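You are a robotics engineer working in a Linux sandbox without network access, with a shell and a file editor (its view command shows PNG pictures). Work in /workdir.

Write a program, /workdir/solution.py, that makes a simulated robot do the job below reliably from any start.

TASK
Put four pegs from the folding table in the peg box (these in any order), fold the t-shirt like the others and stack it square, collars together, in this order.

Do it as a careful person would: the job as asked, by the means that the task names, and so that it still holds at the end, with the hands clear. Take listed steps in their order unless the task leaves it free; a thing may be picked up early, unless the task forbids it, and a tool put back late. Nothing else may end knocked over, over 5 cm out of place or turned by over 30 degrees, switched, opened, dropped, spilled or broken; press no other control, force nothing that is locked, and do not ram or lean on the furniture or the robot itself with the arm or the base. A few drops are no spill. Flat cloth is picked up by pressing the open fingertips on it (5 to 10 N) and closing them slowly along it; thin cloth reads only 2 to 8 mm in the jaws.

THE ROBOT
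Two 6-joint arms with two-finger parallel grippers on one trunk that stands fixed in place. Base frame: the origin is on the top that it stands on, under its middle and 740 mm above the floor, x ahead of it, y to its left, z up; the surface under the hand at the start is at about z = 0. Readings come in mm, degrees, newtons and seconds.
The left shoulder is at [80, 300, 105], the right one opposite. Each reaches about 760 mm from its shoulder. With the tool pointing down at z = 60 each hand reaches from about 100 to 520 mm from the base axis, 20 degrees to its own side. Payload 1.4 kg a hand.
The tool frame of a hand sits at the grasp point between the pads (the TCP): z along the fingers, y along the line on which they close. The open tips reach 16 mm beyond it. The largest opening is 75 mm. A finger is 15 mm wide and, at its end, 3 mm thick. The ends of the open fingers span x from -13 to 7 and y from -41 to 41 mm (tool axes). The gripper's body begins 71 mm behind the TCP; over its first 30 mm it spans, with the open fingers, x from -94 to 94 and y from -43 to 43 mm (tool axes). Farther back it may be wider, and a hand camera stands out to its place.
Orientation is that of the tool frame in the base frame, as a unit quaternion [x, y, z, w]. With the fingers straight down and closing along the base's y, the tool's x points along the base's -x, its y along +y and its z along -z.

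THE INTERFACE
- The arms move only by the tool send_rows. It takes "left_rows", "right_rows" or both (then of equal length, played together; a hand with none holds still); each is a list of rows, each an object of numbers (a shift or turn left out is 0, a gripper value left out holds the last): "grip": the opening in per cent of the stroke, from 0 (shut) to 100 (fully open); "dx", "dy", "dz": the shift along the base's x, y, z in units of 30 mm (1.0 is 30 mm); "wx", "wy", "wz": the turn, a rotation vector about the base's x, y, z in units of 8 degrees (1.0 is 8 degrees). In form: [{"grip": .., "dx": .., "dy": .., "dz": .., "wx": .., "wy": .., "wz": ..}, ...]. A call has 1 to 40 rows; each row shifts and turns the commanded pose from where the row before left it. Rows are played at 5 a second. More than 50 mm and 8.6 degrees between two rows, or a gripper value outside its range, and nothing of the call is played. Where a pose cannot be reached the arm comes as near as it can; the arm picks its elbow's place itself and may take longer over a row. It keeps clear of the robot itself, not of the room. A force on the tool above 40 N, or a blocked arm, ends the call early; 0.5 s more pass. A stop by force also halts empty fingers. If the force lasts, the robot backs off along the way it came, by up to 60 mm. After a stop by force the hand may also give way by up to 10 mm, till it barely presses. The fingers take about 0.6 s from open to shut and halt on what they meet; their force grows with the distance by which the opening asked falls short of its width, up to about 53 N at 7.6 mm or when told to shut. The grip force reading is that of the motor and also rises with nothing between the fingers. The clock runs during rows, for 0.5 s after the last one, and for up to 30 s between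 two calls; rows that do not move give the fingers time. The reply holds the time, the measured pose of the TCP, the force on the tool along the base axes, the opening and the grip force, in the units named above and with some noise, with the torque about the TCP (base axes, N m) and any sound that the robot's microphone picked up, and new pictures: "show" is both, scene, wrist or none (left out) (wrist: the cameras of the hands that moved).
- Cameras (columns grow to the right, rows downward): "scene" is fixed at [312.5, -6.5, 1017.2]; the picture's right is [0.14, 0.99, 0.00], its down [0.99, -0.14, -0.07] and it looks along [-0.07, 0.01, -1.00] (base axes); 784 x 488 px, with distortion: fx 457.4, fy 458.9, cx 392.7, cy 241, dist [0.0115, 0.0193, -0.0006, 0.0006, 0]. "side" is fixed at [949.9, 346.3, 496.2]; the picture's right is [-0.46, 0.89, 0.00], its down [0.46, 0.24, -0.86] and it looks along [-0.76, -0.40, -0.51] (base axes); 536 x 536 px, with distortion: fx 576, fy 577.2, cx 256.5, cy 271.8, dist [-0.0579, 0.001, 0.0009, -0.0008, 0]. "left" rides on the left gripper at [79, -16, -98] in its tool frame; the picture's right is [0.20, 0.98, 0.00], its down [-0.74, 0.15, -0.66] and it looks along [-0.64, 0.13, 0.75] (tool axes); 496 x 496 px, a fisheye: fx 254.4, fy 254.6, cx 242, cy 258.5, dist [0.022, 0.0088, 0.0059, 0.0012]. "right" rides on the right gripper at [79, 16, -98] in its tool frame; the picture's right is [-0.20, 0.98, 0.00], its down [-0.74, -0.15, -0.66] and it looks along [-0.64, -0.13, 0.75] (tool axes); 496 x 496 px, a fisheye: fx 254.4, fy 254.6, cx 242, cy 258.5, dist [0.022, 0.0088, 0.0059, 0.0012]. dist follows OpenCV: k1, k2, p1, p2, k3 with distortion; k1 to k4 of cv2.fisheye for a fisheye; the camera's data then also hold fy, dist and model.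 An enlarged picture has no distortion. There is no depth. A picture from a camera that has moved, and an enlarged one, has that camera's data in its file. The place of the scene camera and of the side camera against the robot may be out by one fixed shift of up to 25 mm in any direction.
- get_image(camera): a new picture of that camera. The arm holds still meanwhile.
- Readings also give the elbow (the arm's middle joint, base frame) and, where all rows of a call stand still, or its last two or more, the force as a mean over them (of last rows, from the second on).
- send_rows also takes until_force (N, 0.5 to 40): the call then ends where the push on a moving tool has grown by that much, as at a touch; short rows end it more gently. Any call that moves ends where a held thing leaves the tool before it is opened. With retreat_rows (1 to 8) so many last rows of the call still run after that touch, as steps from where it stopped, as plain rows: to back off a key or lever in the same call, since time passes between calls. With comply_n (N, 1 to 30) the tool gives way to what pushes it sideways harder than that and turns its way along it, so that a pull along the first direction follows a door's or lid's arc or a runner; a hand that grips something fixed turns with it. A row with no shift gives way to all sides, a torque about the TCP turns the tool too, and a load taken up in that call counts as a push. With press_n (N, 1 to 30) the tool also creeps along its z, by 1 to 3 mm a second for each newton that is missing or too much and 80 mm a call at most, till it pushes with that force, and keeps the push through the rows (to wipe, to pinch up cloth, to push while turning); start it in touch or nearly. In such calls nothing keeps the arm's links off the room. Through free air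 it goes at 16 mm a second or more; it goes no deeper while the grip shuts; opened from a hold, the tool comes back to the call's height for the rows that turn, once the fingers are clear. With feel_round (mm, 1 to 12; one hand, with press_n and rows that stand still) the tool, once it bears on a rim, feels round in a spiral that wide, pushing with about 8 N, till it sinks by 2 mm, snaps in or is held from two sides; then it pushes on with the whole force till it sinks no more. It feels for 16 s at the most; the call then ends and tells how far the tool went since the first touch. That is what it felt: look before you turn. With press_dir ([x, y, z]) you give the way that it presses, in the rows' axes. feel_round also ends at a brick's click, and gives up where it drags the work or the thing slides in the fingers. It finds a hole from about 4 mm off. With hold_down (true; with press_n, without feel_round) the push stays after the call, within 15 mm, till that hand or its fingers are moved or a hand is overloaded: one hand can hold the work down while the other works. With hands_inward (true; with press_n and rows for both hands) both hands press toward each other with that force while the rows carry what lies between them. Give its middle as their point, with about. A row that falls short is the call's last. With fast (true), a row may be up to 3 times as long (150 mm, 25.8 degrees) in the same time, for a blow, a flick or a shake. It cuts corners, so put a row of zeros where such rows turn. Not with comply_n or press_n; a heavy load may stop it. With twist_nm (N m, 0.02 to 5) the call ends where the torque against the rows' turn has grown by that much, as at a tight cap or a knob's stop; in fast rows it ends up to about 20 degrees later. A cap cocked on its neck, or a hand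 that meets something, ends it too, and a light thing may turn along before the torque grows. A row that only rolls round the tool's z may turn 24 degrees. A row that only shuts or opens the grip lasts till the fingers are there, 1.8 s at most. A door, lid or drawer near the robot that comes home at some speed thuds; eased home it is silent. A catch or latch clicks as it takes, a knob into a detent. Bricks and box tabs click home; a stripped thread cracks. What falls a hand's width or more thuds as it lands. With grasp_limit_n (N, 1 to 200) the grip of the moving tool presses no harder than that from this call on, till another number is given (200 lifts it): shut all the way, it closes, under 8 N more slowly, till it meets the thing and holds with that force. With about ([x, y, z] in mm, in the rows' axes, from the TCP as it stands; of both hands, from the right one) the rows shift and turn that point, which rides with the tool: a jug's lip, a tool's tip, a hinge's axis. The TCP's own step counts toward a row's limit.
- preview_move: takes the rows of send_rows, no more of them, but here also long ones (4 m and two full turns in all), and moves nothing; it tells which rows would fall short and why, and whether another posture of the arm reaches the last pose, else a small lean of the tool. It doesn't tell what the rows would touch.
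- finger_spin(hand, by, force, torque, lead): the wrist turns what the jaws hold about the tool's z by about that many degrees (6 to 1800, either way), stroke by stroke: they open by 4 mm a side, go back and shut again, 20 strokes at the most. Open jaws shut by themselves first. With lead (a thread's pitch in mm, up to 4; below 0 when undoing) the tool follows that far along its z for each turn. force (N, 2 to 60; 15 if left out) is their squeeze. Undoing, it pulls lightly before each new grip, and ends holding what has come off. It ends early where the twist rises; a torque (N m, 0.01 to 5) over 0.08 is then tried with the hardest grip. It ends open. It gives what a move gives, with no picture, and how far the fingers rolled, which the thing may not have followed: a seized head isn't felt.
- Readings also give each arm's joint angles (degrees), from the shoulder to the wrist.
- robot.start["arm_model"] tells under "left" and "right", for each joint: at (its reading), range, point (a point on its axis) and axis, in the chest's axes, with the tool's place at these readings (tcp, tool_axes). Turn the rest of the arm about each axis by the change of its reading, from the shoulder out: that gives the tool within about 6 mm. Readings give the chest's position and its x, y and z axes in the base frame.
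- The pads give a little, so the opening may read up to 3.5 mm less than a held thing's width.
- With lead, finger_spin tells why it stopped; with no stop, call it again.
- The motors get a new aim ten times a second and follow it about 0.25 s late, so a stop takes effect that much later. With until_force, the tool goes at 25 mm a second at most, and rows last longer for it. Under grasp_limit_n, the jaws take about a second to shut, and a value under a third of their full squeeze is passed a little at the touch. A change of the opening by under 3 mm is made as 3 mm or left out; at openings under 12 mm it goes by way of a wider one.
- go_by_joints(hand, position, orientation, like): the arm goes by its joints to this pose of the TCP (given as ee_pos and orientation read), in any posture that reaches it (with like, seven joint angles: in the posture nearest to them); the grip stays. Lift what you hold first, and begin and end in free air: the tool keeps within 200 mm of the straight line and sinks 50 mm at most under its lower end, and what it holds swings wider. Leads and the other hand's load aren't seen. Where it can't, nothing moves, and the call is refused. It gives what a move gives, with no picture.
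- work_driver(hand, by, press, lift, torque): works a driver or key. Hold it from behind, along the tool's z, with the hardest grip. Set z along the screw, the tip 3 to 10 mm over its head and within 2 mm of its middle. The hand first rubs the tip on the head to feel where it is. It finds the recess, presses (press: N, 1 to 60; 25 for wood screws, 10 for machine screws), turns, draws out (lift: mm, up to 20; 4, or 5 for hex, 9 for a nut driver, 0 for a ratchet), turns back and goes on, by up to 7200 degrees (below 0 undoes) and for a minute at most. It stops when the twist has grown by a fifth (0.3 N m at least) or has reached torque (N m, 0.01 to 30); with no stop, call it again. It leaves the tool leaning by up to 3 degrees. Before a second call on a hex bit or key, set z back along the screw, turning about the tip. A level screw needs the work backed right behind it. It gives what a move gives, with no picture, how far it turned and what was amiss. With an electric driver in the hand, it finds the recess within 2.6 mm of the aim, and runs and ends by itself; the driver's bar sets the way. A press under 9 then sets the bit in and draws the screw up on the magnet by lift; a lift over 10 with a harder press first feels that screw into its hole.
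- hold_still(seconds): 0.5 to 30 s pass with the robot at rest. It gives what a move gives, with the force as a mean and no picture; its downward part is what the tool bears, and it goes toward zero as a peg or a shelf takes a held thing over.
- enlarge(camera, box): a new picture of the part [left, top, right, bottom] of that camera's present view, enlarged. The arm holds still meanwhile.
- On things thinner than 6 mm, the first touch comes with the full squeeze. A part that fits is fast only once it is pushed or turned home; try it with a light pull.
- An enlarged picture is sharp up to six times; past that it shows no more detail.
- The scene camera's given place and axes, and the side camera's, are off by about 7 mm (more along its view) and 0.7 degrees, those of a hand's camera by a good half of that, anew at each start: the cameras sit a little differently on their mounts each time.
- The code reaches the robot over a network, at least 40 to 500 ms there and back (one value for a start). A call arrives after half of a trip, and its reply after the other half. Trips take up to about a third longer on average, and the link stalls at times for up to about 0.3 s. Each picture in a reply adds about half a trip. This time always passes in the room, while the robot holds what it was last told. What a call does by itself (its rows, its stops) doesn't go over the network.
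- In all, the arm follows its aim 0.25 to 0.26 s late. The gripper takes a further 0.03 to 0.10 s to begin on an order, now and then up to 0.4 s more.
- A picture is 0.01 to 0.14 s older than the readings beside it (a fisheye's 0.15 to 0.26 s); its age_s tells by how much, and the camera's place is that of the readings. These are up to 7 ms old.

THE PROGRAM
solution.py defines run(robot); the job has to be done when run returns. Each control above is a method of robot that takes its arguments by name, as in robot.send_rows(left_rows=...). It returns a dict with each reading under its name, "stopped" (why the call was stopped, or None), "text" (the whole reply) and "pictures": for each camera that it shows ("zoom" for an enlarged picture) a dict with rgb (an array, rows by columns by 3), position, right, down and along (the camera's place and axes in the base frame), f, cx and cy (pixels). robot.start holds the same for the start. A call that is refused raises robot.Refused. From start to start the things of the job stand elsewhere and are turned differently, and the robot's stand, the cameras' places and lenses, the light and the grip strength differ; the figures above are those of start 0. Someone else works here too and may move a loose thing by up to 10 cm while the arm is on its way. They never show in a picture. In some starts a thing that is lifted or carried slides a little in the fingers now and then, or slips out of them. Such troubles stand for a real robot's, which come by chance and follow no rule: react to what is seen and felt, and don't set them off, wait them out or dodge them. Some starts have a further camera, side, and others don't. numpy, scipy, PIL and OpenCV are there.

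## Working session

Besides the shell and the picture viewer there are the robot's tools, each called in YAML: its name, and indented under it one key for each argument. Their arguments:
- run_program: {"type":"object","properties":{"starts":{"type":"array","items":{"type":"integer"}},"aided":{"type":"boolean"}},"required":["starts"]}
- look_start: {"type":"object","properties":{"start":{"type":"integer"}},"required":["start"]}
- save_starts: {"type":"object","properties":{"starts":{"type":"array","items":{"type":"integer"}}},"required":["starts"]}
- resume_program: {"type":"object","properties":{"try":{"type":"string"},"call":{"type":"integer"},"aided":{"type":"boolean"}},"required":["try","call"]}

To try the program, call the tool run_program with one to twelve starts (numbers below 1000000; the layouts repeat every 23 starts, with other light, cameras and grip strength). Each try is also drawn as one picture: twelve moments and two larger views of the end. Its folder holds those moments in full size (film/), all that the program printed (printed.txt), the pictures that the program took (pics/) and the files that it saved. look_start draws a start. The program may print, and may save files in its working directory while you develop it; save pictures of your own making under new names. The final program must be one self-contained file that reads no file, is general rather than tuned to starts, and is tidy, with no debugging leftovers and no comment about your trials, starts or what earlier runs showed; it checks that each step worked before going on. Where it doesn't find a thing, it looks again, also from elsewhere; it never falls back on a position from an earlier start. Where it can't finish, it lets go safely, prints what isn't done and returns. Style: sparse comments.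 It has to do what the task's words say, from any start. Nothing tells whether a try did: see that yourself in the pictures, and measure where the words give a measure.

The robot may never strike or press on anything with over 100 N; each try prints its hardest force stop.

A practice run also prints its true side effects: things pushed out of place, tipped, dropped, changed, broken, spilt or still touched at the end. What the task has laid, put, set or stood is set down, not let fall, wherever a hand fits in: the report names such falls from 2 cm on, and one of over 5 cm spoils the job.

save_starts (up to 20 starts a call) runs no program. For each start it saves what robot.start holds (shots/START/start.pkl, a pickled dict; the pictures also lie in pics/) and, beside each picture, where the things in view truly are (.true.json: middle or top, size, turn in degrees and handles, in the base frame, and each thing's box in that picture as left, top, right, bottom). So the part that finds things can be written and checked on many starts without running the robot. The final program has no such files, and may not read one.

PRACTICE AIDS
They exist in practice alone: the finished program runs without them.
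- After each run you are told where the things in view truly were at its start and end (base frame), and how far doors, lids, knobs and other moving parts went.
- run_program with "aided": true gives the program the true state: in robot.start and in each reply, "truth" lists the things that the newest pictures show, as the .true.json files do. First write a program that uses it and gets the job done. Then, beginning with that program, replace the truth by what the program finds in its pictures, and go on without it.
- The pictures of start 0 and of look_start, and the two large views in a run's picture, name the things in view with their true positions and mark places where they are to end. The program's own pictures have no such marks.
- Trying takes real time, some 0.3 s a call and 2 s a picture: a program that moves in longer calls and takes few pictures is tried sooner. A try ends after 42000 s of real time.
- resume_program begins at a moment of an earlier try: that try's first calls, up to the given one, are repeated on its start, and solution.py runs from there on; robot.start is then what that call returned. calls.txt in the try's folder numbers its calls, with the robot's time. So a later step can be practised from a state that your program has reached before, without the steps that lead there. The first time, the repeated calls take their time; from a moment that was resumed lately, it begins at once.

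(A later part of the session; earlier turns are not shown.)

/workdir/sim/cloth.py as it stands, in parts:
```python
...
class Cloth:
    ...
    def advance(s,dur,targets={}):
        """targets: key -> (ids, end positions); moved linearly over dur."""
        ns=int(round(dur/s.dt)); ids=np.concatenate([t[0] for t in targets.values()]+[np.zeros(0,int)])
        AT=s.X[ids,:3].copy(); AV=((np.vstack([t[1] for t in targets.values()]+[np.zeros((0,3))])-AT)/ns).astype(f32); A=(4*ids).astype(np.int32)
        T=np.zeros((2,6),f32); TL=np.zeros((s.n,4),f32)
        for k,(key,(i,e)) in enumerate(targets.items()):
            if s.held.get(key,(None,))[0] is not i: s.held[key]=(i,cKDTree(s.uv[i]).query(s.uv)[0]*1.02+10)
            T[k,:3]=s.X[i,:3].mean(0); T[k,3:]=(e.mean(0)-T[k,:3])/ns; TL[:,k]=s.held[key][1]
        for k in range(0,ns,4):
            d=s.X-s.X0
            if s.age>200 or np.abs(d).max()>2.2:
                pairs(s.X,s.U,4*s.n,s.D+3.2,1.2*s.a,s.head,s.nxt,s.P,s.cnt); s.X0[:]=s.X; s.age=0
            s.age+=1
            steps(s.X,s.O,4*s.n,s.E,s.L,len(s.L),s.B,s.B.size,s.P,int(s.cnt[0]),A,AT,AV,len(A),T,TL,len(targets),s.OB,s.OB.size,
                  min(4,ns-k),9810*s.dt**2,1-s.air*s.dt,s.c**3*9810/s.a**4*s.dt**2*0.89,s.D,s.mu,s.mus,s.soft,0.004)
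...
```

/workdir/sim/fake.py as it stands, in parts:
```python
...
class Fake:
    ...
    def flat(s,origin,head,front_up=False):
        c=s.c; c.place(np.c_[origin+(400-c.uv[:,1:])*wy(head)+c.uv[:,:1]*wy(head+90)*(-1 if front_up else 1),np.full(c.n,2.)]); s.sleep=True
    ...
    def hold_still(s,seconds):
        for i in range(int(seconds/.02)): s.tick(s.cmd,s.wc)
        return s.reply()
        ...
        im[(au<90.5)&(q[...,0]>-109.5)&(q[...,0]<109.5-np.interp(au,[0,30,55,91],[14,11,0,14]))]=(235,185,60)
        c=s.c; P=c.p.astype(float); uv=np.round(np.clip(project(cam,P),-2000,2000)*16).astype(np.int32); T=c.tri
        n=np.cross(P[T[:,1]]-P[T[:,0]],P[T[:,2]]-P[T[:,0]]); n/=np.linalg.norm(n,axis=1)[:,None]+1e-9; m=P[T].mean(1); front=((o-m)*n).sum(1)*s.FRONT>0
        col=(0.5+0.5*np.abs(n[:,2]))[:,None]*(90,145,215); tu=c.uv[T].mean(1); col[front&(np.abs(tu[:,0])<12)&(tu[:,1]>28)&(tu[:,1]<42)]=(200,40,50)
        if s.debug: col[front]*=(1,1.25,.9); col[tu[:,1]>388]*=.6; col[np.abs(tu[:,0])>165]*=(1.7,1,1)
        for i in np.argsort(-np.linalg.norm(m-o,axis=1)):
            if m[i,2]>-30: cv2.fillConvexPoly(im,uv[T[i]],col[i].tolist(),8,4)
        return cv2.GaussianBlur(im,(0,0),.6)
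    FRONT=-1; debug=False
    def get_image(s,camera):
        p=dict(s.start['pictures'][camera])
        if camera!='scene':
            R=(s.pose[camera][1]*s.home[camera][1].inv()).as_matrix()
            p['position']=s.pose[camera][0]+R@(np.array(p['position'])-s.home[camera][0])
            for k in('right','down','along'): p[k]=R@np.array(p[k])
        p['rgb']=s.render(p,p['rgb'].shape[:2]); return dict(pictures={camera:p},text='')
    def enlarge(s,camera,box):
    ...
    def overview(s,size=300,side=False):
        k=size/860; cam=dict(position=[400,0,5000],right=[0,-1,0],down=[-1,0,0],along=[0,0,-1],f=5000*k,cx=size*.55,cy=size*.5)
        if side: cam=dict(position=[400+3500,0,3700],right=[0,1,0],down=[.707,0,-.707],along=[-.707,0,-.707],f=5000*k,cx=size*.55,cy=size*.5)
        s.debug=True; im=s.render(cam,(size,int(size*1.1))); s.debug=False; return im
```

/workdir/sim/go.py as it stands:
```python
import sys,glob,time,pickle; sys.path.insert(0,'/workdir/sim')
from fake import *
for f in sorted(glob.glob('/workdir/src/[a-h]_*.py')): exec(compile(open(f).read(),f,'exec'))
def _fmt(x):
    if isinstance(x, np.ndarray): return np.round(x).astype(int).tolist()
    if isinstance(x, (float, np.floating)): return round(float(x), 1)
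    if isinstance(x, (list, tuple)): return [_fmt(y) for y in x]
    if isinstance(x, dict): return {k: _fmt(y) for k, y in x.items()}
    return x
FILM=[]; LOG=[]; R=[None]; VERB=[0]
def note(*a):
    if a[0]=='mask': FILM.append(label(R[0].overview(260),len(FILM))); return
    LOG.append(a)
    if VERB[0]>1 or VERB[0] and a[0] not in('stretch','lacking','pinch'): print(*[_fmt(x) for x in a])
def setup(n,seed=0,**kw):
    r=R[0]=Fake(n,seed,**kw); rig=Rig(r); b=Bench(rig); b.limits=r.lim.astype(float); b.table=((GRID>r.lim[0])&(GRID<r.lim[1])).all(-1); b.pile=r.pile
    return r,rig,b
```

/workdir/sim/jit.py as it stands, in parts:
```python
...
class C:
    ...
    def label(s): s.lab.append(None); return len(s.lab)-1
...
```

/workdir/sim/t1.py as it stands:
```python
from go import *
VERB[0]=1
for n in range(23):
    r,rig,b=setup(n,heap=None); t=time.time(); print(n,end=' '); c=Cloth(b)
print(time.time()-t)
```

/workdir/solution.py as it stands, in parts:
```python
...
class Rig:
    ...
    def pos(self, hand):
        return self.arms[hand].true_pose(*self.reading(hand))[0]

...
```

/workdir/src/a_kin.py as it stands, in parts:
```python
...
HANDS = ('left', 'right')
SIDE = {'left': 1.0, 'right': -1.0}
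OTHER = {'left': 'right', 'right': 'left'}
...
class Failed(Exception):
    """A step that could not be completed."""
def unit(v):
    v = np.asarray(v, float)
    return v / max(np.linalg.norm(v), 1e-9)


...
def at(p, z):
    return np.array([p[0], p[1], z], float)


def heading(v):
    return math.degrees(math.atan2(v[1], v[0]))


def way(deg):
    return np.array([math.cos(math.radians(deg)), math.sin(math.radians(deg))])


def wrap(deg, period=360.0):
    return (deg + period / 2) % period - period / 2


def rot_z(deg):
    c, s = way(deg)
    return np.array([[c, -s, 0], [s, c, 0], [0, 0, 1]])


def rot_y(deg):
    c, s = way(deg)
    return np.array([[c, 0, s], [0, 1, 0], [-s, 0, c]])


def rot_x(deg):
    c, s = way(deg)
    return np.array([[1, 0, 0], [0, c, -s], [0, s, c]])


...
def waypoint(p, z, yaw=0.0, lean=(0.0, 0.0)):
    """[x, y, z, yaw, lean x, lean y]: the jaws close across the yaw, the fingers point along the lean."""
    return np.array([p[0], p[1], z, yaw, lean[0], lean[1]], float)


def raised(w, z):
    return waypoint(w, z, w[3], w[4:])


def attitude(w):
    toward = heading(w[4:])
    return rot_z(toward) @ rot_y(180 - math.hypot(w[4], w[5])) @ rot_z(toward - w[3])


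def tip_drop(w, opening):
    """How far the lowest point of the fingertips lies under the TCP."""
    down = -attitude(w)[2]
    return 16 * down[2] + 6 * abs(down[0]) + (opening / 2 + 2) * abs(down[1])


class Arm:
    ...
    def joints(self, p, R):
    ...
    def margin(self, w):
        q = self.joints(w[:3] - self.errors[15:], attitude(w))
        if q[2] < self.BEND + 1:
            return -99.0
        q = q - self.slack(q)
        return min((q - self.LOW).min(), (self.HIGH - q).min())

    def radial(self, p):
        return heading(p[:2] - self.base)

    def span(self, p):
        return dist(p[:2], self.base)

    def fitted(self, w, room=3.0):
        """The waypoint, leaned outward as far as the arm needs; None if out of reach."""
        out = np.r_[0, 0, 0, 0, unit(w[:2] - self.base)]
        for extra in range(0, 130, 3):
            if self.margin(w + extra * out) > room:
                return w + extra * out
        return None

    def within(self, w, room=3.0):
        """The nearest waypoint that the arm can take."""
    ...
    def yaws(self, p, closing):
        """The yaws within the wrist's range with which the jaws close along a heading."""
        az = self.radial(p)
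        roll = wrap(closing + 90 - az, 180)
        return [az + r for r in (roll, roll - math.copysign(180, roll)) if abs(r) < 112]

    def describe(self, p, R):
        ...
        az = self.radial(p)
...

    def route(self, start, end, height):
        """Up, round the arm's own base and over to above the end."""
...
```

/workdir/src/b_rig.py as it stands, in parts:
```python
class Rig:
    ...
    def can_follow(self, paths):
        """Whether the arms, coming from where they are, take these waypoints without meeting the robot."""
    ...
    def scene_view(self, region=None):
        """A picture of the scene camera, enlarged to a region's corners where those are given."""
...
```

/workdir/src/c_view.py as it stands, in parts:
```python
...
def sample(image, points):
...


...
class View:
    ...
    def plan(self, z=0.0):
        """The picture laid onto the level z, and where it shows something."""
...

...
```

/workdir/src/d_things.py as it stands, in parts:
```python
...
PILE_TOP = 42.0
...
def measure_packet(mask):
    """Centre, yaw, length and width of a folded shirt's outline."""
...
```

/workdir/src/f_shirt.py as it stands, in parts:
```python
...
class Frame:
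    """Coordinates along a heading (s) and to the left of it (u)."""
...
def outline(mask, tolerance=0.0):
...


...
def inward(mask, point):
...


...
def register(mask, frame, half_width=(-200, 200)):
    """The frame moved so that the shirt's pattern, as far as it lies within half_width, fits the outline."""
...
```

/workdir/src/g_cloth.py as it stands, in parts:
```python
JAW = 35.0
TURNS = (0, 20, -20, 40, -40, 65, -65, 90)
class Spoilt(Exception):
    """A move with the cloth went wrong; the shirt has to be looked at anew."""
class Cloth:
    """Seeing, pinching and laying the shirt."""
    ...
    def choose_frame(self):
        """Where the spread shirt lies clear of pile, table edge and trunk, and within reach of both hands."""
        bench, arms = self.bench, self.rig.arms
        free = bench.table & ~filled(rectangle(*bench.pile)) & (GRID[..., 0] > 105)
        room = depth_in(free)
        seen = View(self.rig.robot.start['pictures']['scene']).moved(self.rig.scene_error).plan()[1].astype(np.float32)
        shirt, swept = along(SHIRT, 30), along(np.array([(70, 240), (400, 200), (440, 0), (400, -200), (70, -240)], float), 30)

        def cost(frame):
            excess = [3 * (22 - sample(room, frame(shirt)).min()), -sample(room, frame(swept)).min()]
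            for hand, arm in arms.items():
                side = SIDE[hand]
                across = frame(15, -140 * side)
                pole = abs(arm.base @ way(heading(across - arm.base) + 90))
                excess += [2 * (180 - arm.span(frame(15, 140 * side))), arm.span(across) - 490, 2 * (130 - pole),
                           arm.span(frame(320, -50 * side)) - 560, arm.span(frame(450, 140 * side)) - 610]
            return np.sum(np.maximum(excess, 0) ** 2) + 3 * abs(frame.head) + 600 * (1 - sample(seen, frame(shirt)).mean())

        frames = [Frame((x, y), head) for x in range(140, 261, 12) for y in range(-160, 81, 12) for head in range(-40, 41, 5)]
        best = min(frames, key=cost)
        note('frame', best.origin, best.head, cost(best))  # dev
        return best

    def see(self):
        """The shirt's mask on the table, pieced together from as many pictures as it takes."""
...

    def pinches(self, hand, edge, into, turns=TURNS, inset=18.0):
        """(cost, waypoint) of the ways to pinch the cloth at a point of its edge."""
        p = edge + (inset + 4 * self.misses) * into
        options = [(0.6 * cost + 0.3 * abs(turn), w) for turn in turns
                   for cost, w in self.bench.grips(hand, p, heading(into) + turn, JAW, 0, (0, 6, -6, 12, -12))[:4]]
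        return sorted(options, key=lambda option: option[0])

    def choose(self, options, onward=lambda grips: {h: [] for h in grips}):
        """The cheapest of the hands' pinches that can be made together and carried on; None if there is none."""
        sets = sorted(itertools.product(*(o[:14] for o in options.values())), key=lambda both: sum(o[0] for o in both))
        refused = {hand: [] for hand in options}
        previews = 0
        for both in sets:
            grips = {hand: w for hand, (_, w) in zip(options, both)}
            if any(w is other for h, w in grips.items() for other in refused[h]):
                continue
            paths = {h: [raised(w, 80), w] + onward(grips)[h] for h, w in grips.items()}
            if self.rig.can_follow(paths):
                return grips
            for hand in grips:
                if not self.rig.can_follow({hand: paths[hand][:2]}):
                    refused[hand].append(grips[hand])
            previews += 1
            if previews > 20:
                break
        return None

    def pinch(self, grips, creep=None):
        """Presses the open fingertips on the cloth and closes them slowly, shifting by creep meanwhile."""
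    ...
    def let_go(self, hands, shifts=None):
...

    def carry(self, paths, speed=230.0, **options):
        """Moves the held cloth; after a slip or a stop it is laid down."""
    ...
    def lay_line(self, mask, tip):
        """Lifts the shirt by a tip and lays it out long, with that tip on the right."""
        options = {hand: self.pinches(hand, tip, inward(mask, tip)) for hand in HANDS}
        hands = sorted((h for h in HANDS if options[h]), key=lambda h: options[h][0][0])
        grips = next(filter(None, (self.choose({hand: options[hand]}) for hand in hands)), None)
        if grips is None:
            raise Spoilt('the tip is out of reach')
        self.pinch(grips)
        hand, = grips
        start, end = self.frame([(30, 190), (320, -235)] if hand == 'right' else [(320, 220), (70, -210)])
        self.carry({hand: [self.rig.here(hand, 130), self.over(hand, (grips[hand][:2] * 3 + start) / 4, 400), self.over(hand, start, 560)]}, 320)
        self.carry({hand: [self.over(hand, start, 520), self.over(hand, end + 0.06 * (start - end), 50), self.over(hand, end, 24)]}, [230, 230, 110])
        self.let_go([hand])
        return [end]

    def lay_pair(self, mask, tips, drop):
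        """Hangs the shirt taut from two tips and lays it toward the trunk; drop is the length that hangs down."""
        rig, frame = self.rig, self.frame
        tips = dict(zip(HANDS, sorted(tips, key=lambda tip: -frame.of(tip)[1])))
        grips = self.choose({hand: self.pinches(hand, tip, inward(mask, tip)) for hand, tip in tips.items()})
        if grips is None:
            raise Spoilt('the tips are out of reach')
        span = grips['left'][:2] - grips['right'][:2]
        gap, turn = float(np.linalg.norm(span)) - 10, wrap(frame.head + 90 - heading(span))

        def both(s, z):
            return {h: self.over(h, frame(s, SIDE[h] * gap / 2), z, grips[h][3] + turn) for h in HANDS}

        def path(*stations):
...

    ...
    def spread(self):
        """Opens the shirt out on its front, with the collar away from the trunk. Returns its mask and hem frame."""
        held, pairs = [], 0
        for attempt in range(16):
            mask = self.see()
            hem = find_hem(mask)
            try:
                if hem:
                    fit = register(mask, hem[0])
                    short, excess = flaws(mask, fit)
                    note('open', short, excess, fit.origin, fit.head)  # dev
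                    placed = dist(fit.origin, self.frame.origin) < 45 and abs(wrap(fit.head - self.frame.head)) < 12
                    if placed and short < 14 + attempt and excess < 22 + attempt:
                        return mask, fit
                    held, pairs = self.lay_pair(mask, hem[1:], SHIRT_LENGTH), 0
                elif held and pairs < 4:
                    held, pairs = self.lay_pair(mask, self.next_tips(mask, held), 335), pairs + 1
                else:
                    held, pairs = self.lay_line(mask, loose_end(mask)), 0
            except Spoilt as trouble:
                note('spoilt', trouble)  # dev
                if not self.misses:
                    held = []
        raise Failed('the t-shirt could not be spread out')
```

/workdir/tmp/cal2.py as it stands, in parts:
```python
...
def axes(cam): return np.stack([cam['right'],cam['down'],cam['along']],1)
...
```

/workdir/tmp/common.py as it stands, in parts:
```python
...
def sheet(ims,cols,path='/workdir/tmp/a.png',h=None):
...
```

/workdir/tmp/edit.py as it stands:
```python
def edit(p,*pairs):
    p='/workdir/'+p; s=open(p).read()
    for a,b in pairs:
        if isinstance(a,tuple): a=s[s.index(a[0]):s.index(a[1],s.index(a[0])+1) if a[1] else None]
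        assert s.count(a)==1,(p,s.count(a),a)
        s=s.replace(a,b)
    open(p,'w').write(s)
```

```bash
cd /workdir && python3 - <<'E'
import sys; sys.path.insert(0,'tmp')
from edit import edit
edit('src/g_cloth.py',(("            excess = [3 * (22","        frames = ["),'''            excess = [2 * (20 - sample(room, frame(shirt)).min()), -sample(room, frame(swept)).min()]
            for hand, arm in arms.items():
                side = SIDE[hand]
                across = frame(15, -140 * side)
                pole = abs(arm.base @ way(heading(across - arm.base) + 90))
                excess += [1.5 * (182 - arm.span(frame(15, 140 * side))), 0.4 * (arm.span(across) - 490), 2 * (130 - pole),
                           0.4 * (arm.span(frame(320, -50 * side)) - 570), 0.7 * (arm.span(frame(450, 140 * side)) - 610)]
            return np.sum(np.maximum(excess, 0) ** 2) + 3 * abs(frame.head) + 600 * (1 - sample(seen, frame(shirt)).mean())

'''))
E
cd sim && python3 t1.py | grep -v ' 0.0$' ; cat > t2.py <<'E'
from go import *
VERB[0]=int(os.environ.get('V',1))
rows=[]
for n,seed in eval(sys.argv[1]):
    FILM.clear(); r,rig,b=setup(n,seed); t=time.time(); c=Cloth(b)
    try: c.spread()
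    except Failed as e: print(e)
    print(n,seed,'looks',len(FILM),'awake',round(r.awake),'real',round(time.time()-t)); rows+=(FILM+[FILM[0]*0]*7)[:7]
sheet(rows,7)
E
python3 t2.py "[(0,0),(5,1),(4,2)]"
```

```text
0 frame [176, -28] 0 7.9
3 frame [176, -16] -5 61.3
4 frame [164, -4] -5 51.9
6 frame [212, -88] 0 2804.6
8 frame [164, -4] -5 196.0
10 frame [164, -16] 0 91.3
13 frame [200, -52] 0 908.7
21 frame [176, -16] -10 766.4
22 frame [152, 32] -5 478.3
0.9117271900177002
frame [176, -28] 0 7.9
hem [19.9, [280, 127], -1.8, 254.1]
hem [26.6, [414, -81], -226.3, 304.1]
lay 437.3 60 485
hem [27.6, [458, -72], -210.8, 312.1]
lay 423.7 60 485
hem [3.2, [547, -43], -181.1, 306.1]
open 79.3 -2.9 [554, -44] -181.8
lay 269.8 15 505
hem [7.6, [195, -31], 1.9, 302.2]
open 23.0 -1.2 [184, -29] 1.3
lay 272.6 15 505
hem [11.9, [167, -24], 2.8, 284.3]
lay 422.1 60 485
hem [16.5, [367, -193], -246.7, 298.3]
lay 413.9 55 480
hem [14.7, [390, -180], -249.0, 278.6]
lay 406.7 55 480
hem [14.7, [367, -178], -246.8, 293.9]
lay 395.8 55 480
hem [18.5, [384, -185], -251.0, 300.4]
hem [13.6, [441, -63], -153.9, 331.8]
lay 418.9 55 480
hem [15.6, [337, 136], -103.2, 244.5]
lay 389.8 50 475
hem [11.1, [347, -189], -262.3, 284.5]
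lay 399.0 55 480
hem [12.0, [384, -173], -235.8, 324.0]
lay 371.4 45 470
hem [10.4, [370, -186], -257.3, 328.0]
hem [21.3, [274, -58], 34.2, 256.3]
lay 447.7 60 485
the t-shirt could not be spread out
0 0 looks 16 awake 220 real 113
frame [164, -16] 0 0.0
hem [19.1, [442, 209], -117.8, 244.2]
hem [18.7, [401, -86], -225.9, 275.8]
lay 433.4 70 495
hem [19.2, [369, 127], -118.3, 333.8]
lay 398.3 60 485
hem [6.0, [510, -71], -186.0, 303.7]
open 87.0 -2.1 [520, -71] -187.4
lay 274.9 15 505
hem [4.4, [180, -12], -3.0, 308.4]
open 29.0 -1.9 [172, -13] -1.0
lay 271.0 15 505
hem [9.1, [170, -17], 0.8, 294.0]
open 29.7 -0.9 [158, -16] 1.4
lay 268.1 15 505
hem [9.7, [161, -21], 2.8, 286.3]
open 78.3 17.8 [148, -15] 0.8
lay 246.8 15 505
hem [14.1, [198, -19], 9.9, 302.5]
lay 334.1 40 465
hem [9.4, [204, -41], -1.4, 322.1]
open 147.7 8.0 [168, -65] 16.4
lay 299.7 20 510
hem [9.0, [164, -8], 2.9, 316.4]
open 167.0 4.1 [144, -39] 14.3
lay 297.5 20 510
hem [12.0, [173, -19], -1.9, 302.2]
lay 289.3 15 440
hem [6.1, [161, -31], -1.9, 306.2]
open 144.1 12.9 [141, -34] 6.1
lay 290.1 15 505
hem [10.7, [159, -6], 1.0, 332.1]
lay 300.6 20 445
hem [10.6, [168, -11], -6.3, 328.0]
lay 331.6 35 460
hem [10.8, [165, -23], -9.5, 326.5]
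lay 334.7 40 465
hem [10.8, [180, -13], -10.2, 294.6]
lay 334.9 40 465
the t-shirt could not be spread out
5 1 looks 16 awake 222 real 115
frame [164, -4] -5 51.9
hem [27.4, [450, -61], -93.3, 244.4]
hem [18.9, [416, -49], -162.2, 300.4]
lay 434.3 85 510
hem [12.7, [354, -97], -229.8, 251.2]
lay 301.8 25 450
hem [12.4, [187, 2], -6.1, 321.8]
lay 397.0 75 500
hem [13.4, [401, 112], -116.7, 320.2]
lay 393.0 70 495
hem [5.2, [356, -204], 83.2, 306.1]
open 78.2 29.6 [362, -210] 84.3
lay 266.7 15 505
hem [7.0, [172, 0], -7.7, 298.7]
open 79.7 6.5 [158, -7] -4.4
lay 262.3 15 505
hem [7.2, [284, -174], 78.4, 298.1]
open 64.0 -0.1 [282, -185] 76.8
lay 269.2 15 505
hem [9.8, [166, -5], -3.9, 290.7]
open 18.0 2.9 [158, -12] -6.5
4 2 looks 9 awake 110 real 56
```

View /workdir/tmp/a.png

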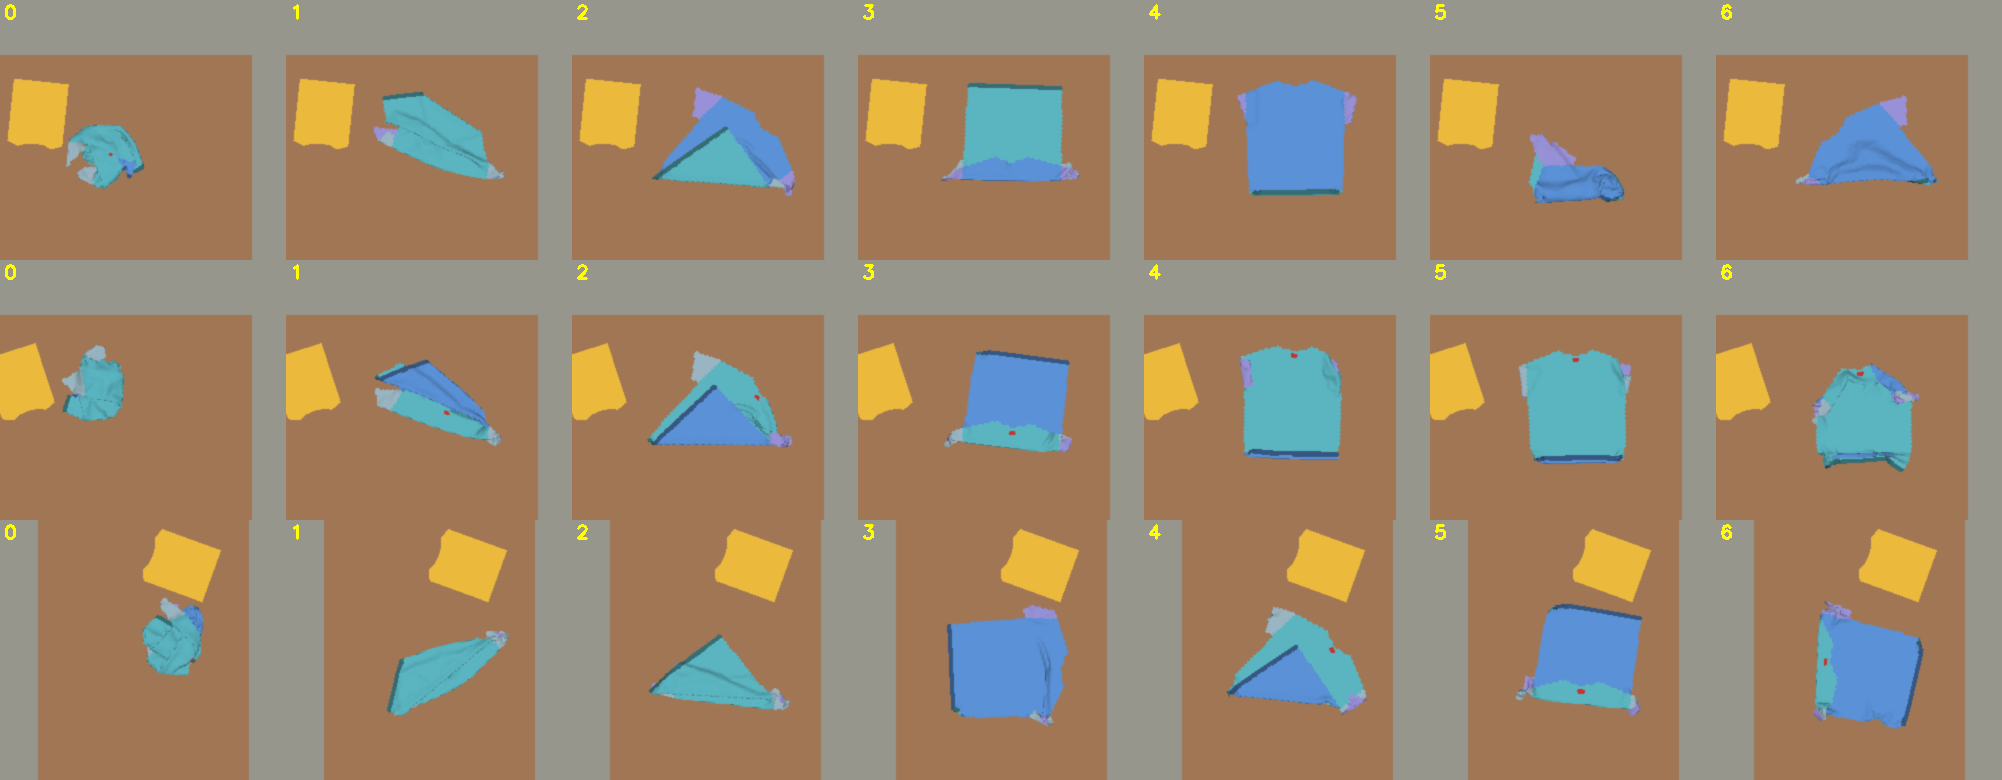

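```bash
cd /workdir && python3 - <<'E'
import sys; sys.path.insert(0,'tmp')
from edit import edit
edit('src/g_cloth.py',(("    def pinches(self","    def choose("),'''    def pinches(self, hand, p, closing, strictness=0.3):
        """(cost, waypoint) of the ways to pinch at p, closing as nearly as may be along a heading."""
        options = [(0.6 * cost + strictness * abs(turn), w) for turn in TURNS
                   for cost, w in self.bench.grips(hand, p, closing + turn, JAW, 0, (0, 6, -6, 12, -12))[:4]]
        return sorted(options, key=lambda option: option[0])

    def tip_pinches(self, hand, mask, tip):
        into = inward(mask, tip)
        return self.pinches(hand, tip + (18 + 4 * self.misses) * into, heading(into))

'''),
("{hand: self.pinches(hand, tip, inward(mask, tip)) for hand in HANDS}","{hand: self.tip_pinches(hand, mask, tip) for hand in HANDS}"),
("{hand: self.pinches(hand, tip, inward(mask, tip)) for hand, tip in tips.items()}","{hand: self.tip_pinches(hand, mask, tip) for hand, tip in tips.items()}"),
("short < 14 + attempt and excess < 22 + attempt","short < 30 + attempt and excess < 25 + attempt"))
E
cat > src/h_fold.py <<'E'


def closing_way(w, toward):
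    """The level direction in which the jaws close, on the side of a given direction."""
    line = unit(attitude(w)[:2, 1])
    return line * math.copysign(1, line @ toward)


class Folder(Cloth):
    """Folds the spread shirt like those on the pile and stacks it."""

    def turn_over(self, options, line, insides, thickness):
        """Carries a flap across a fold line, given as a frame that heads the way the flap goes."""
        def creep(grips):
            return {h: (JAW / 2 - 2) * closing_way(w, insides[h]) for h, w in grips.items()}

        def arcs(grips):
            paths = {}
            for hand, w in grips.items():
                s, u = line.of(w[:2] + creep(grips)[hand])
                paths[hand] = [waypoint(line(s * math.cos(a) - thickness * a / math.pi, u),
                                        w[2] + (14 - 0.62 * s) * math.sin(a) + (thickness + 4) * a / math.pi, w[3], w[4:])
                               for a in np.radians((30, 65, 100, 135, 160, 180))]
                end = self.rig.arms[hand].within(paths[hand][-1])
                paths[hand][-1] = raised(end, thickness + 4 + tip_drop(end, 26))
            return paths

        grips = self.choose(options, arcs)
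        if grips is None:
            raise Spoilt('the flap is out of reach')
        paths = arcs(grips)
        self.pinch(grips, creep(grips))
        self.carry(paths, [130, 190, 190, 190, 150, 90], rest=1)
        note('turned', {h: self.rig.pos(h) - p[-1][:3] for h, p in paths.items()})  # dev
        self.let_go(paths, {h: 9 * closing_way(w, line.axes[0]) for h, w in grips.items()})

    def fold_side(self, mask, hem, hand, half_width):
        side, rim = SIDE[hand], outline(mask)
        s, u = hem.of(rim).T * [[1], [side]]
        sleeve = rim[np.argmax(np.where(s > 230, u - 0.15 * np.abs(s - 320), -999))]
        into = inward(mask, sleeve)
        corner = hem.of(rim[np.argmax(u - s)])
        across, inset = hem.head - 90 * side, 17 + 4 * self.misses
        options = {hand: self.pinches(hand, sleeve + (inset + 2) * into, across, 0.6),
                   OTHER[hand]: self.pinches(OTHER[hand], hem(corner + (18, -inset * side)), across, 0.6)}
        insides = {hand: into, OTHER[hand]: way(hem.head - 60 * side)}
        self.turn_over(options, Frame(hem(0, side * half_width), across), insides, 6)

    def fold_hem(self, mask, hem, length):
        s, u = hem.of(outline(mask)).T
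        middle, options = np.mean(np.percentile(u[s < 120], (2, 98))), {}
        for hand in HANDS:
            p = hem(s[np.abs(u - middle - 60 * SIDE[hand]) < 10].min() + 13 + 4 * self.misses, middle + 66 * SIDE[hand])
            yaw = hem.head - 90 * SIDE[hand]
            poses = [waypoint(p, 0, yaw, lean * way(yaw)) for lean in (24, 30, 36)]
            options[hand] = [(cost, raised(w, tip_drop(w, JAW))) for cost, w in enumerate(poses)]
        self.turn_over(options, Frame(hem(s.max() - length, 0), hem.head), dict.fromkeys(HANDS, hem.axes[0]), 12)

    def fold(self):
        """Returns the frame in the middle of the packet, heading for the collar."""
        _, _, length, width = self.bench.pile
        mask, hem = self.spread()
        self.fold_side(mask, hem, 'left', width / 2)
        mask = self.see()
        hem = register(mask, hem, (-200, 60))
        s, u = hem.of(outline(mask)).T
        edge = np.median(u[(s > 40) & (s < 340) & (u > 0)])
        note('left folded', hem.origin, hem.head, edge, u.max())  # dev
        self.fold_side(mask, hem, 'right', width / 2 - np.clip(edge - width / 2, -12, 12) / 2)
        mask = self.see()
        centre, yaw, long, wide = measure_packet(mask)
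        note('strip', centre, yaw, long, wide)  # dev
        yaw = hem.head + wrap(yaw - hem.head, 180)
        self.fold_hem(mask, Frame(centre - long / 2 * way(yaw), yaw), length)
        return yaw

    def nearest_pose(self, hand, p, ideal, travel, floor):
        """(cost, waypoint) of the attitude at p that least twists cloth which hangs square in the ideal one."""
        arm = self.rig.arms[hand]
        changes = np.array(list(itertools.product(range(-20, 91, 10), range(-30, 31, 5), range(-70, 71, 10))), float)
        costs = np.abs(changes) @ (0.12, 2, 0.7)
        body = np.array(list(itertools.product((-94, 94), (-43, 43), (-71, -101))))
        for cost, (tilt, twist, slant) in zip(np.sort(costs), changes[np.argsort(costs)]):
            R = rot_z(travel + twist) @ rot_x(slant) @ rot_y(tilt) @ rot_z(-travel) @ ideal
            if p[2] + (body @ R[2]).min() > floor:
                q = arm.joints(p - arm.errors[15:], R)
                if q[2] > arm.BEND + 6 and min((q - arm.LOW).min(), (arm.HIGH - q).min()) > 5:
                    return cost, arm.describe(p, R)
        return 999.0, None

    def plan_stack(self, packet, length):
        """Hand, pinch and the waypoints that lay the packet on the pile, turned face up."""
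        centre, collar, pile_length, _ = self.bench.pile
        goal = Frame(centre + pile_length / 2 * way(collar), collar + 180)
        hand = min(HANDS, key=lambda h: self.rig.arms[h].span(centre))
        arm, p = self.rig.arms[hand], packet(13 + 4 * self.misses - length / 2, 0)
        end = (pile_length + length) / 2 - 28
        stations = [at(goal(end - length + 5, 0), PILE_TOP + length + 25), at(goal(end - length / 2, 0), PILE_TOP + length / 2 + 20),
                    at(goal(end, 0), PILE_TOP + 28)]
        while arm.fitted(waypoint(stations[0], stations[0][2], arm.radial(stations[0])), 8) is None:
            stations[0][:2] -= 4 * unit(stations[0][:2] - arm.base)
        plans = []
        for yaw, lean in itertools.product(arm.yaws(p, packet.head), range(-36, 37, 12)):
            w = waypoint(p - 4 * lean / 36 * way(yaw), 0, yaw, lean * way(yaw))
            w[2] = tip_drop(w, JAW)
            if arm.margin(w) > 4 and arm.margin(raised(w, w[2] + 25)) > 2:
                ideal = rot_z(goal.head - packet.head) @ attitude(w)
                costs, path = zip(*(self.nearest_pose(hand, q, ideal, goal.head, PILE_TOP + 4) for q in stations))
                plans.append((np.dot(costs, (1, 0.5, 1)) + 0.4 * abs(lean), w, list(path), costs))
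        for cost, w, path, costs in sorted(plans, key=lambda plan: plan[0]):
            if cost < 400 and self.rig.can_follow({hand: [raised(w, 80), w, raised(w, 200)] + path}):
                note('stack plan', hand, w, path, costs)  # dev
                return hand, w, path, goal
        raise Failed('the pile is out of reach')

    def stack(self, collar):
        rig = self.rig
        mask = self.see()
        centre, yaw, length, width = measure_packet(mask)
        note('packet', centre, yaw, length, width)  # dev
        packet = Frame(centre, collar + wrap(yaw - collar, 180))
        hand, grip, path, goal = self.plan_stack(packet, length)
        self.pinch({hand: grip}, {hand: (JAW / 2 - 2) * packet.axes[0]})
        top = PILE_TOP + length + 50
        lift = [waypoint(grip[:2] + s * packet.axes[0], z, grip[3], grip[4:]) for s, z in ((25, 70), (length / 2, 0.8 * length), (0.7 * length, top))]
        self.carry({hand: lift + rig.arms[hand].route(lift[-1], path[0], top)[1:]}, 200, rest=2)
        rig.scene_view()  # dev
        self.carry({hand: path}, [100, 130, 110], rest=1)
        self.let_go([hand], {hand: 9 * goal.axes[0]})
E
cat > sim/t3.py <<'E'
from go import *
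VERB[0]=int(os.environ.get('V',1))
rows=[]
for n,seed in eval(sys.argv[1]):
    FILM.clear(); r,rig,b=setup(n,seed,heap=None,**eval(os.environ.get('K','{}'))); t=time.time(); c=Folder(b); r.flat(c.frame.origin,c.frame.head)
    try: c.stack(c.fold())
    except (Failed,Spoilt) as e: print(e)
    r.hold_still(1); note('mask')
    print(n,seed,'looks',len(FILM),'awake',round(r.awake),'real',round(time.time()-t)); rows+=(FILM+[FILM[0]*0]*5)[:5]
sheet(rows,5)
E
cd sim; python3 t3.py "[(0,0),(1,1),(8,2)]"
```

```text
frame [176, -28] 0 7.9
hem [3.1, [178, -30], 0.8, 304.0]
open 2.9 0.9 [175, -28] 0.2
turned {'left': [-5, 2, 0], 'right': [5, -2, 0]}
left folded [181, 50] 10.1 30.3 47.4
turned {'right': [-5, -3, 0], 'left': [5, 3, 0]}
strip [382, 23] 11.0 399.6 214.1
turned {'left': [0, 0, 0], 'right': [0, 0, 0]}
packet [468, 12] 121.1 220.2 216.4
stack plan left [417, 95, 17, 31, 10, 6] [[320, 361, 287, 83, 24, 29], [424, 350, 172, 85, 11, 11], [534, 338, 70, 85, 11, 11]] [16.4, 1.2, 1.2]
0 0 looks 5 awake 45 real 17
frame [164, -16] 0 0.0
hem [3.5, [166, -18], 0.8, 304.0]
open 2.7 0.9 [163, -16] 0.1
turned {'left': [-5, 2, 0], 'right': [5, -2, 0]}
left folded [140, 166] -9.1 2.2 10.2
turned {'right': [-7, -1, 0], 'left': [7, 1, 0]}
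strip [335, 70] 172.1 422.4 213.9
turned {'left': [-3, -4, 0], 'right': [3, 4, 0]}
packet [417, 31] 132.6 238.8 205.7
stack plan left [342, 107, 16, 43, 26, 24] [[225, 422, 306, 76, 29, 28], [332, 381, 181, 69, 13, 34], [443, 338, 70, 69, 13, 34]] [2.4, 0.0, 0.0]
1 1 looks 5 awake 47 real 18
frame [164, -4] -5 196.0
hem [3.1, [167, -6], -4.1, 304.8]
open 4.0 0.3 [164, -4] -5.0
turned {'left': [-6, 3, 0], 'right': [6, -3, 0]}
left folded [154, 121] -4.0 15.9 27.4
turned {'right': [-8, -2, 0], 'left': [8, 2, 0]}
strip [342, 56] 181.2 412.8 199.9
turned {'left': [0, 0, 0], 'right': [0, 0, 0]}
packet [424, 63] 161.4 244.0 200.8
stack plan right [319, 94, 16, 71, 11, 34] [[725, 21, 311, -53, 95, 36], [724, -53, 184, -56, 68, 28], [663, -158, 70, -37, 40, -3]] [34.8, 8.4, 2.4]
8 2 looks 5 awake 46 real 20
```

View /workdir/tmp/a.png

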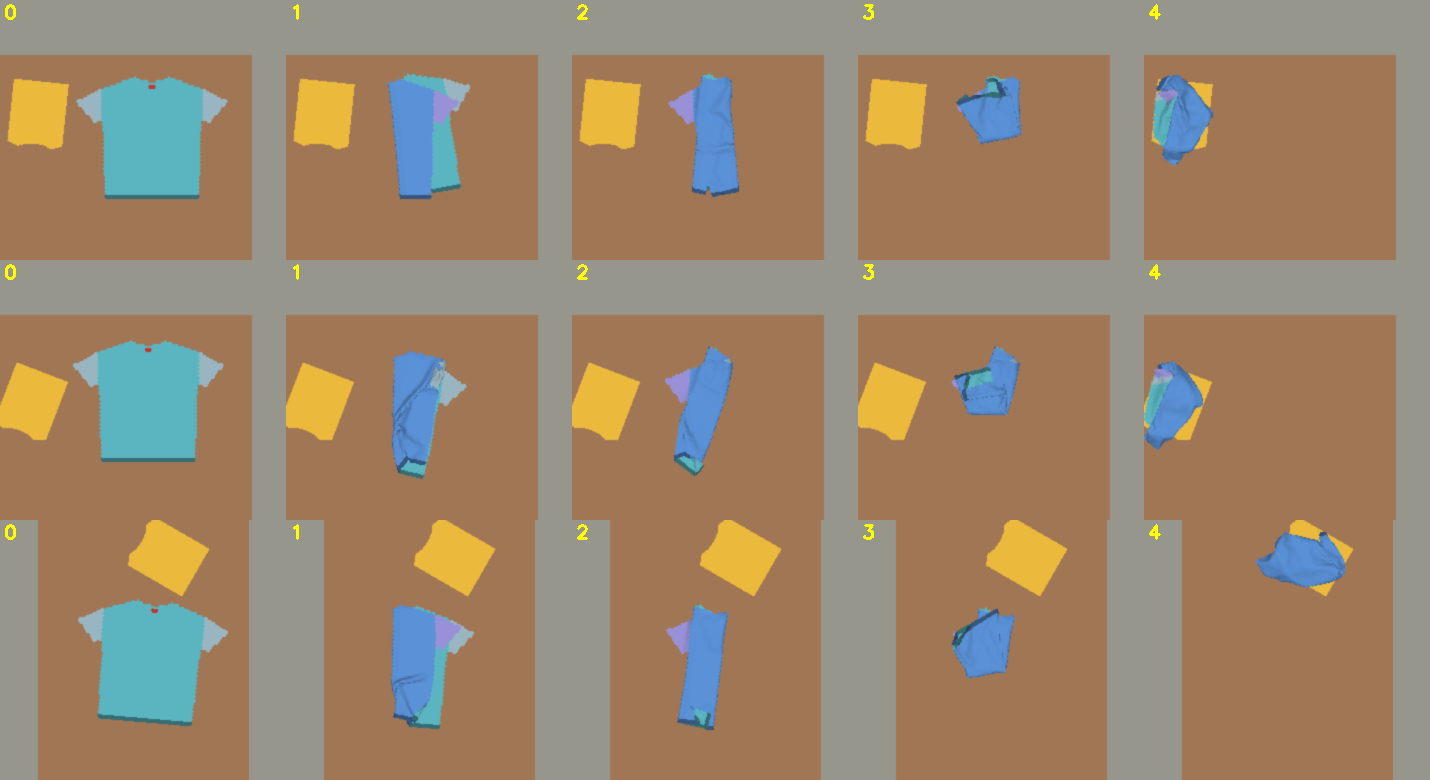

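```bash
cd /workdir/sim && sed -i 's/FRONT=-1/FRONT=1/' fake.py && cat >> go.py <<'E'
def film(r,every=1,size=260,side=False,cols=7,crop=None):
    ims=[]; keep=r.c.p.copy()
    for t,p,hands in r.film[::every]:
        r.c.X[:,:3]=p; im=r.overview(size,side).copy(); k=size/860
        for h,q in hands.items():
            if not side: cv2.circle(im,(int(size*.55-q[1]*k),int(size*.5-(q[0]-400)*k)),3,(255,0,0),-1)
        if crop: im=im[int(size*crop[0]):int(size*crop[1]),int(size*crop[2]):int(size*crop[3])]
        ims.append(label(im,f'{t:.1f} '+' '.join(str(int(q[2])) for q in hands.values())))
    r.c.X[:,:3]=keep; sheet(ims,cols)
E
cat > t4.py <<'E'
from go import *
VERB[0]=2
r,rig,b=setup(0,0,heap=None); c=Folder(b); r.flat(c.frame.origin,c.frame.head); r.rec=20
mask,hem=c.spread(); c.fold_side(mask,hem,'left',92); print(r.events)
film(r,1,420,crop=(.2,.85,.2,.9),cols=6)
E
python3 t4.py
```

```text
frame [176, -28] 0 7.9
hem [3.1, [178, -30], 0.8, 304.0]
open 2.9 0.9 [175, -28] 0.2
pinch {'left': [491, 201, 16, 0, 0, 0], 'right': [194, 105, 16, 0, 0, 0]}
lacking {'left': 0.0, 'right': 0.0}
turned {'left': [-5, 2, 0], 'right': [5, -2, 0]}
[(8.8, 'left', 'pinch', 10, array([230.,  85.]), array([36.,  7.])), (8.8, 'right', 'pinch', 9, array([132., 382.]), array([32.,  7.]))]
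```

View /workdir/tmp/a.png

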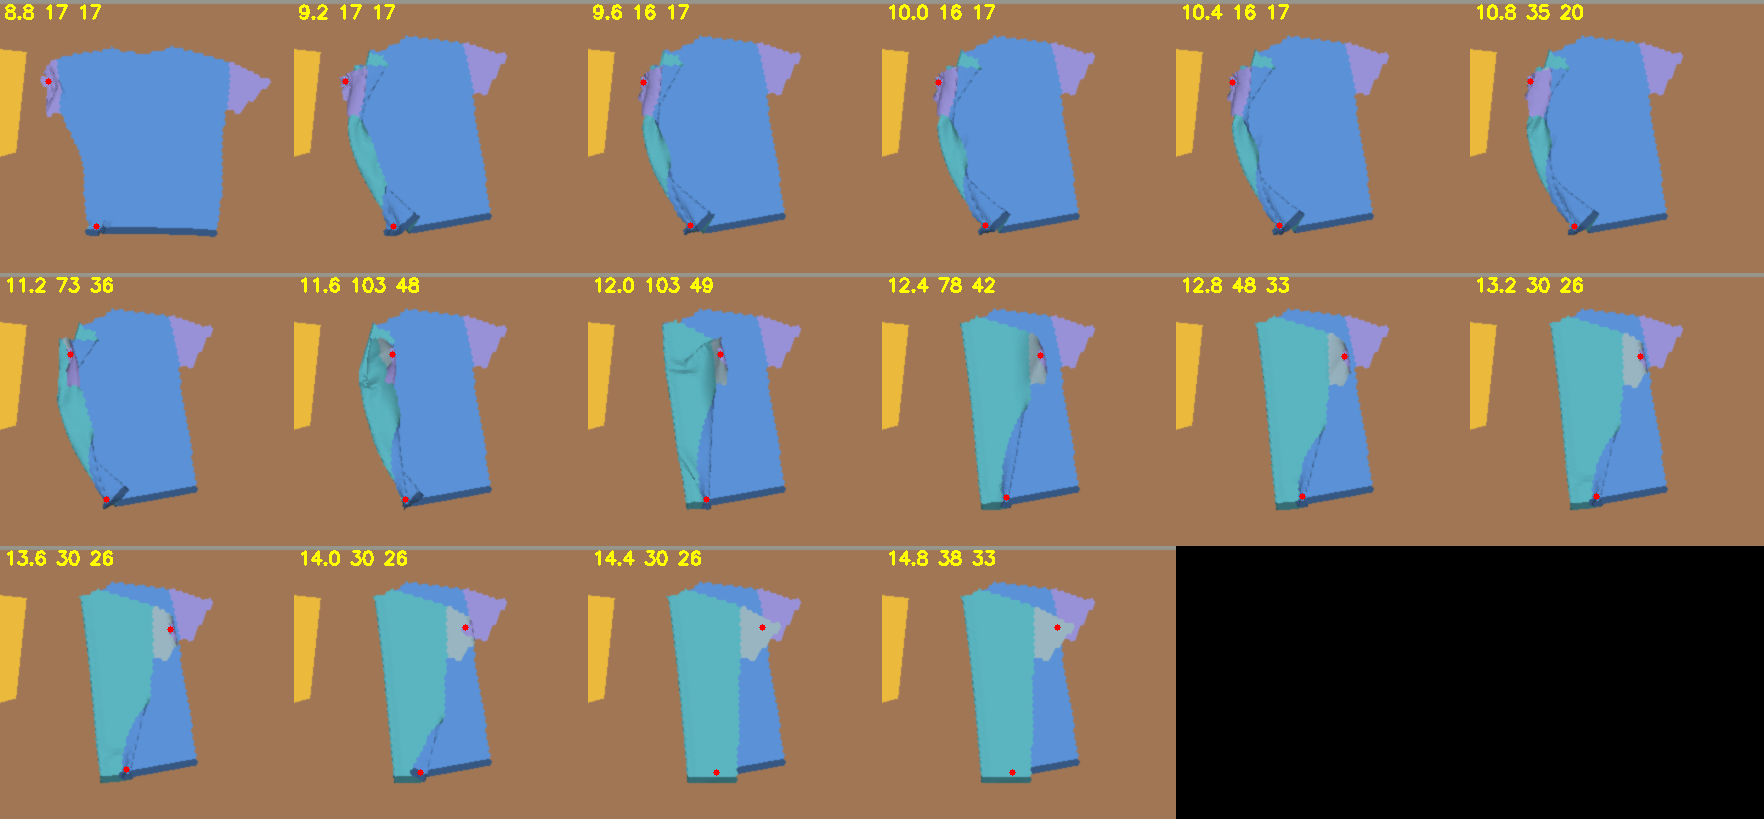

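```bash
cd /workdir/sim && sed -i 's/query(s.uv)\[0\]\*1.02+10/query(s.uv)[0]*1.02+22/' cloth.py && python3 t3.py "[(0,0),(1,1),(8,2)]" | grep -v turned
```

```text
frame [176, -28] 0 7.9
hem [3.1, [178, -30], 0.8, 304.0]
open 2.9 0.9 [175, -28] 0.2
left folded [175, -27] 0.2 82.6 87.1
strip [373, -31] -0.2 400.4 182.1
packet [469, -32] 0.4 211.8 180.9
stack plan left [376, -32, 16, -90, 0, 0] [[324, 360, 279, -101, 24, 26], [424, 350, 168, -96, 10, -1], [529, 339, 70, -96, 0, 0]] [23.4, 1.2, 0.0]
0 0 looks 5 awake 45 real 17
frame [164, -16] 0 0.0
hem [3.5, [166, -18], 0.8, 304.0]
open 2.7 0.9 [163, -16] 0.1
left folded [163, -15] 0.0 82.4 86.5
strip [361, -16] 179.8 400.3 178.1
packet [456, -19] 179.3 213.3 176.4
stack plan left [362, -18, 16, -91, 0, 0] [[237, 417, 280, -111, 25, 44], [332, 381, 169, -111, 7, 19], [431, 343, 70, -111, 0, 0]] [46.2, 14.0, 0.0]
1 1 looks 5 awake 46 real 17
frame [164, -4] -5 196.0
hem [3.1, [167, -6], -4.1, 304.8]
open 4.0 0.2 [164, -4] -5.0
left folded [164, -3] -4.9 82.2 90.2
strip [360, -22] 175.1 401.4 183.3
packet [453, -34] 172.8 217.8 188.8
stack plan right [357, -26, 16, 83, 5, 36] [[733, 17, 285, -62, 90, 32], [724, -53, 171, -51, 62, 23], [670, -147, 70, -40, 45, 4]] [27.8, 7.2, 3.6]
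8 2 looks 5 awake 47 real 19
```

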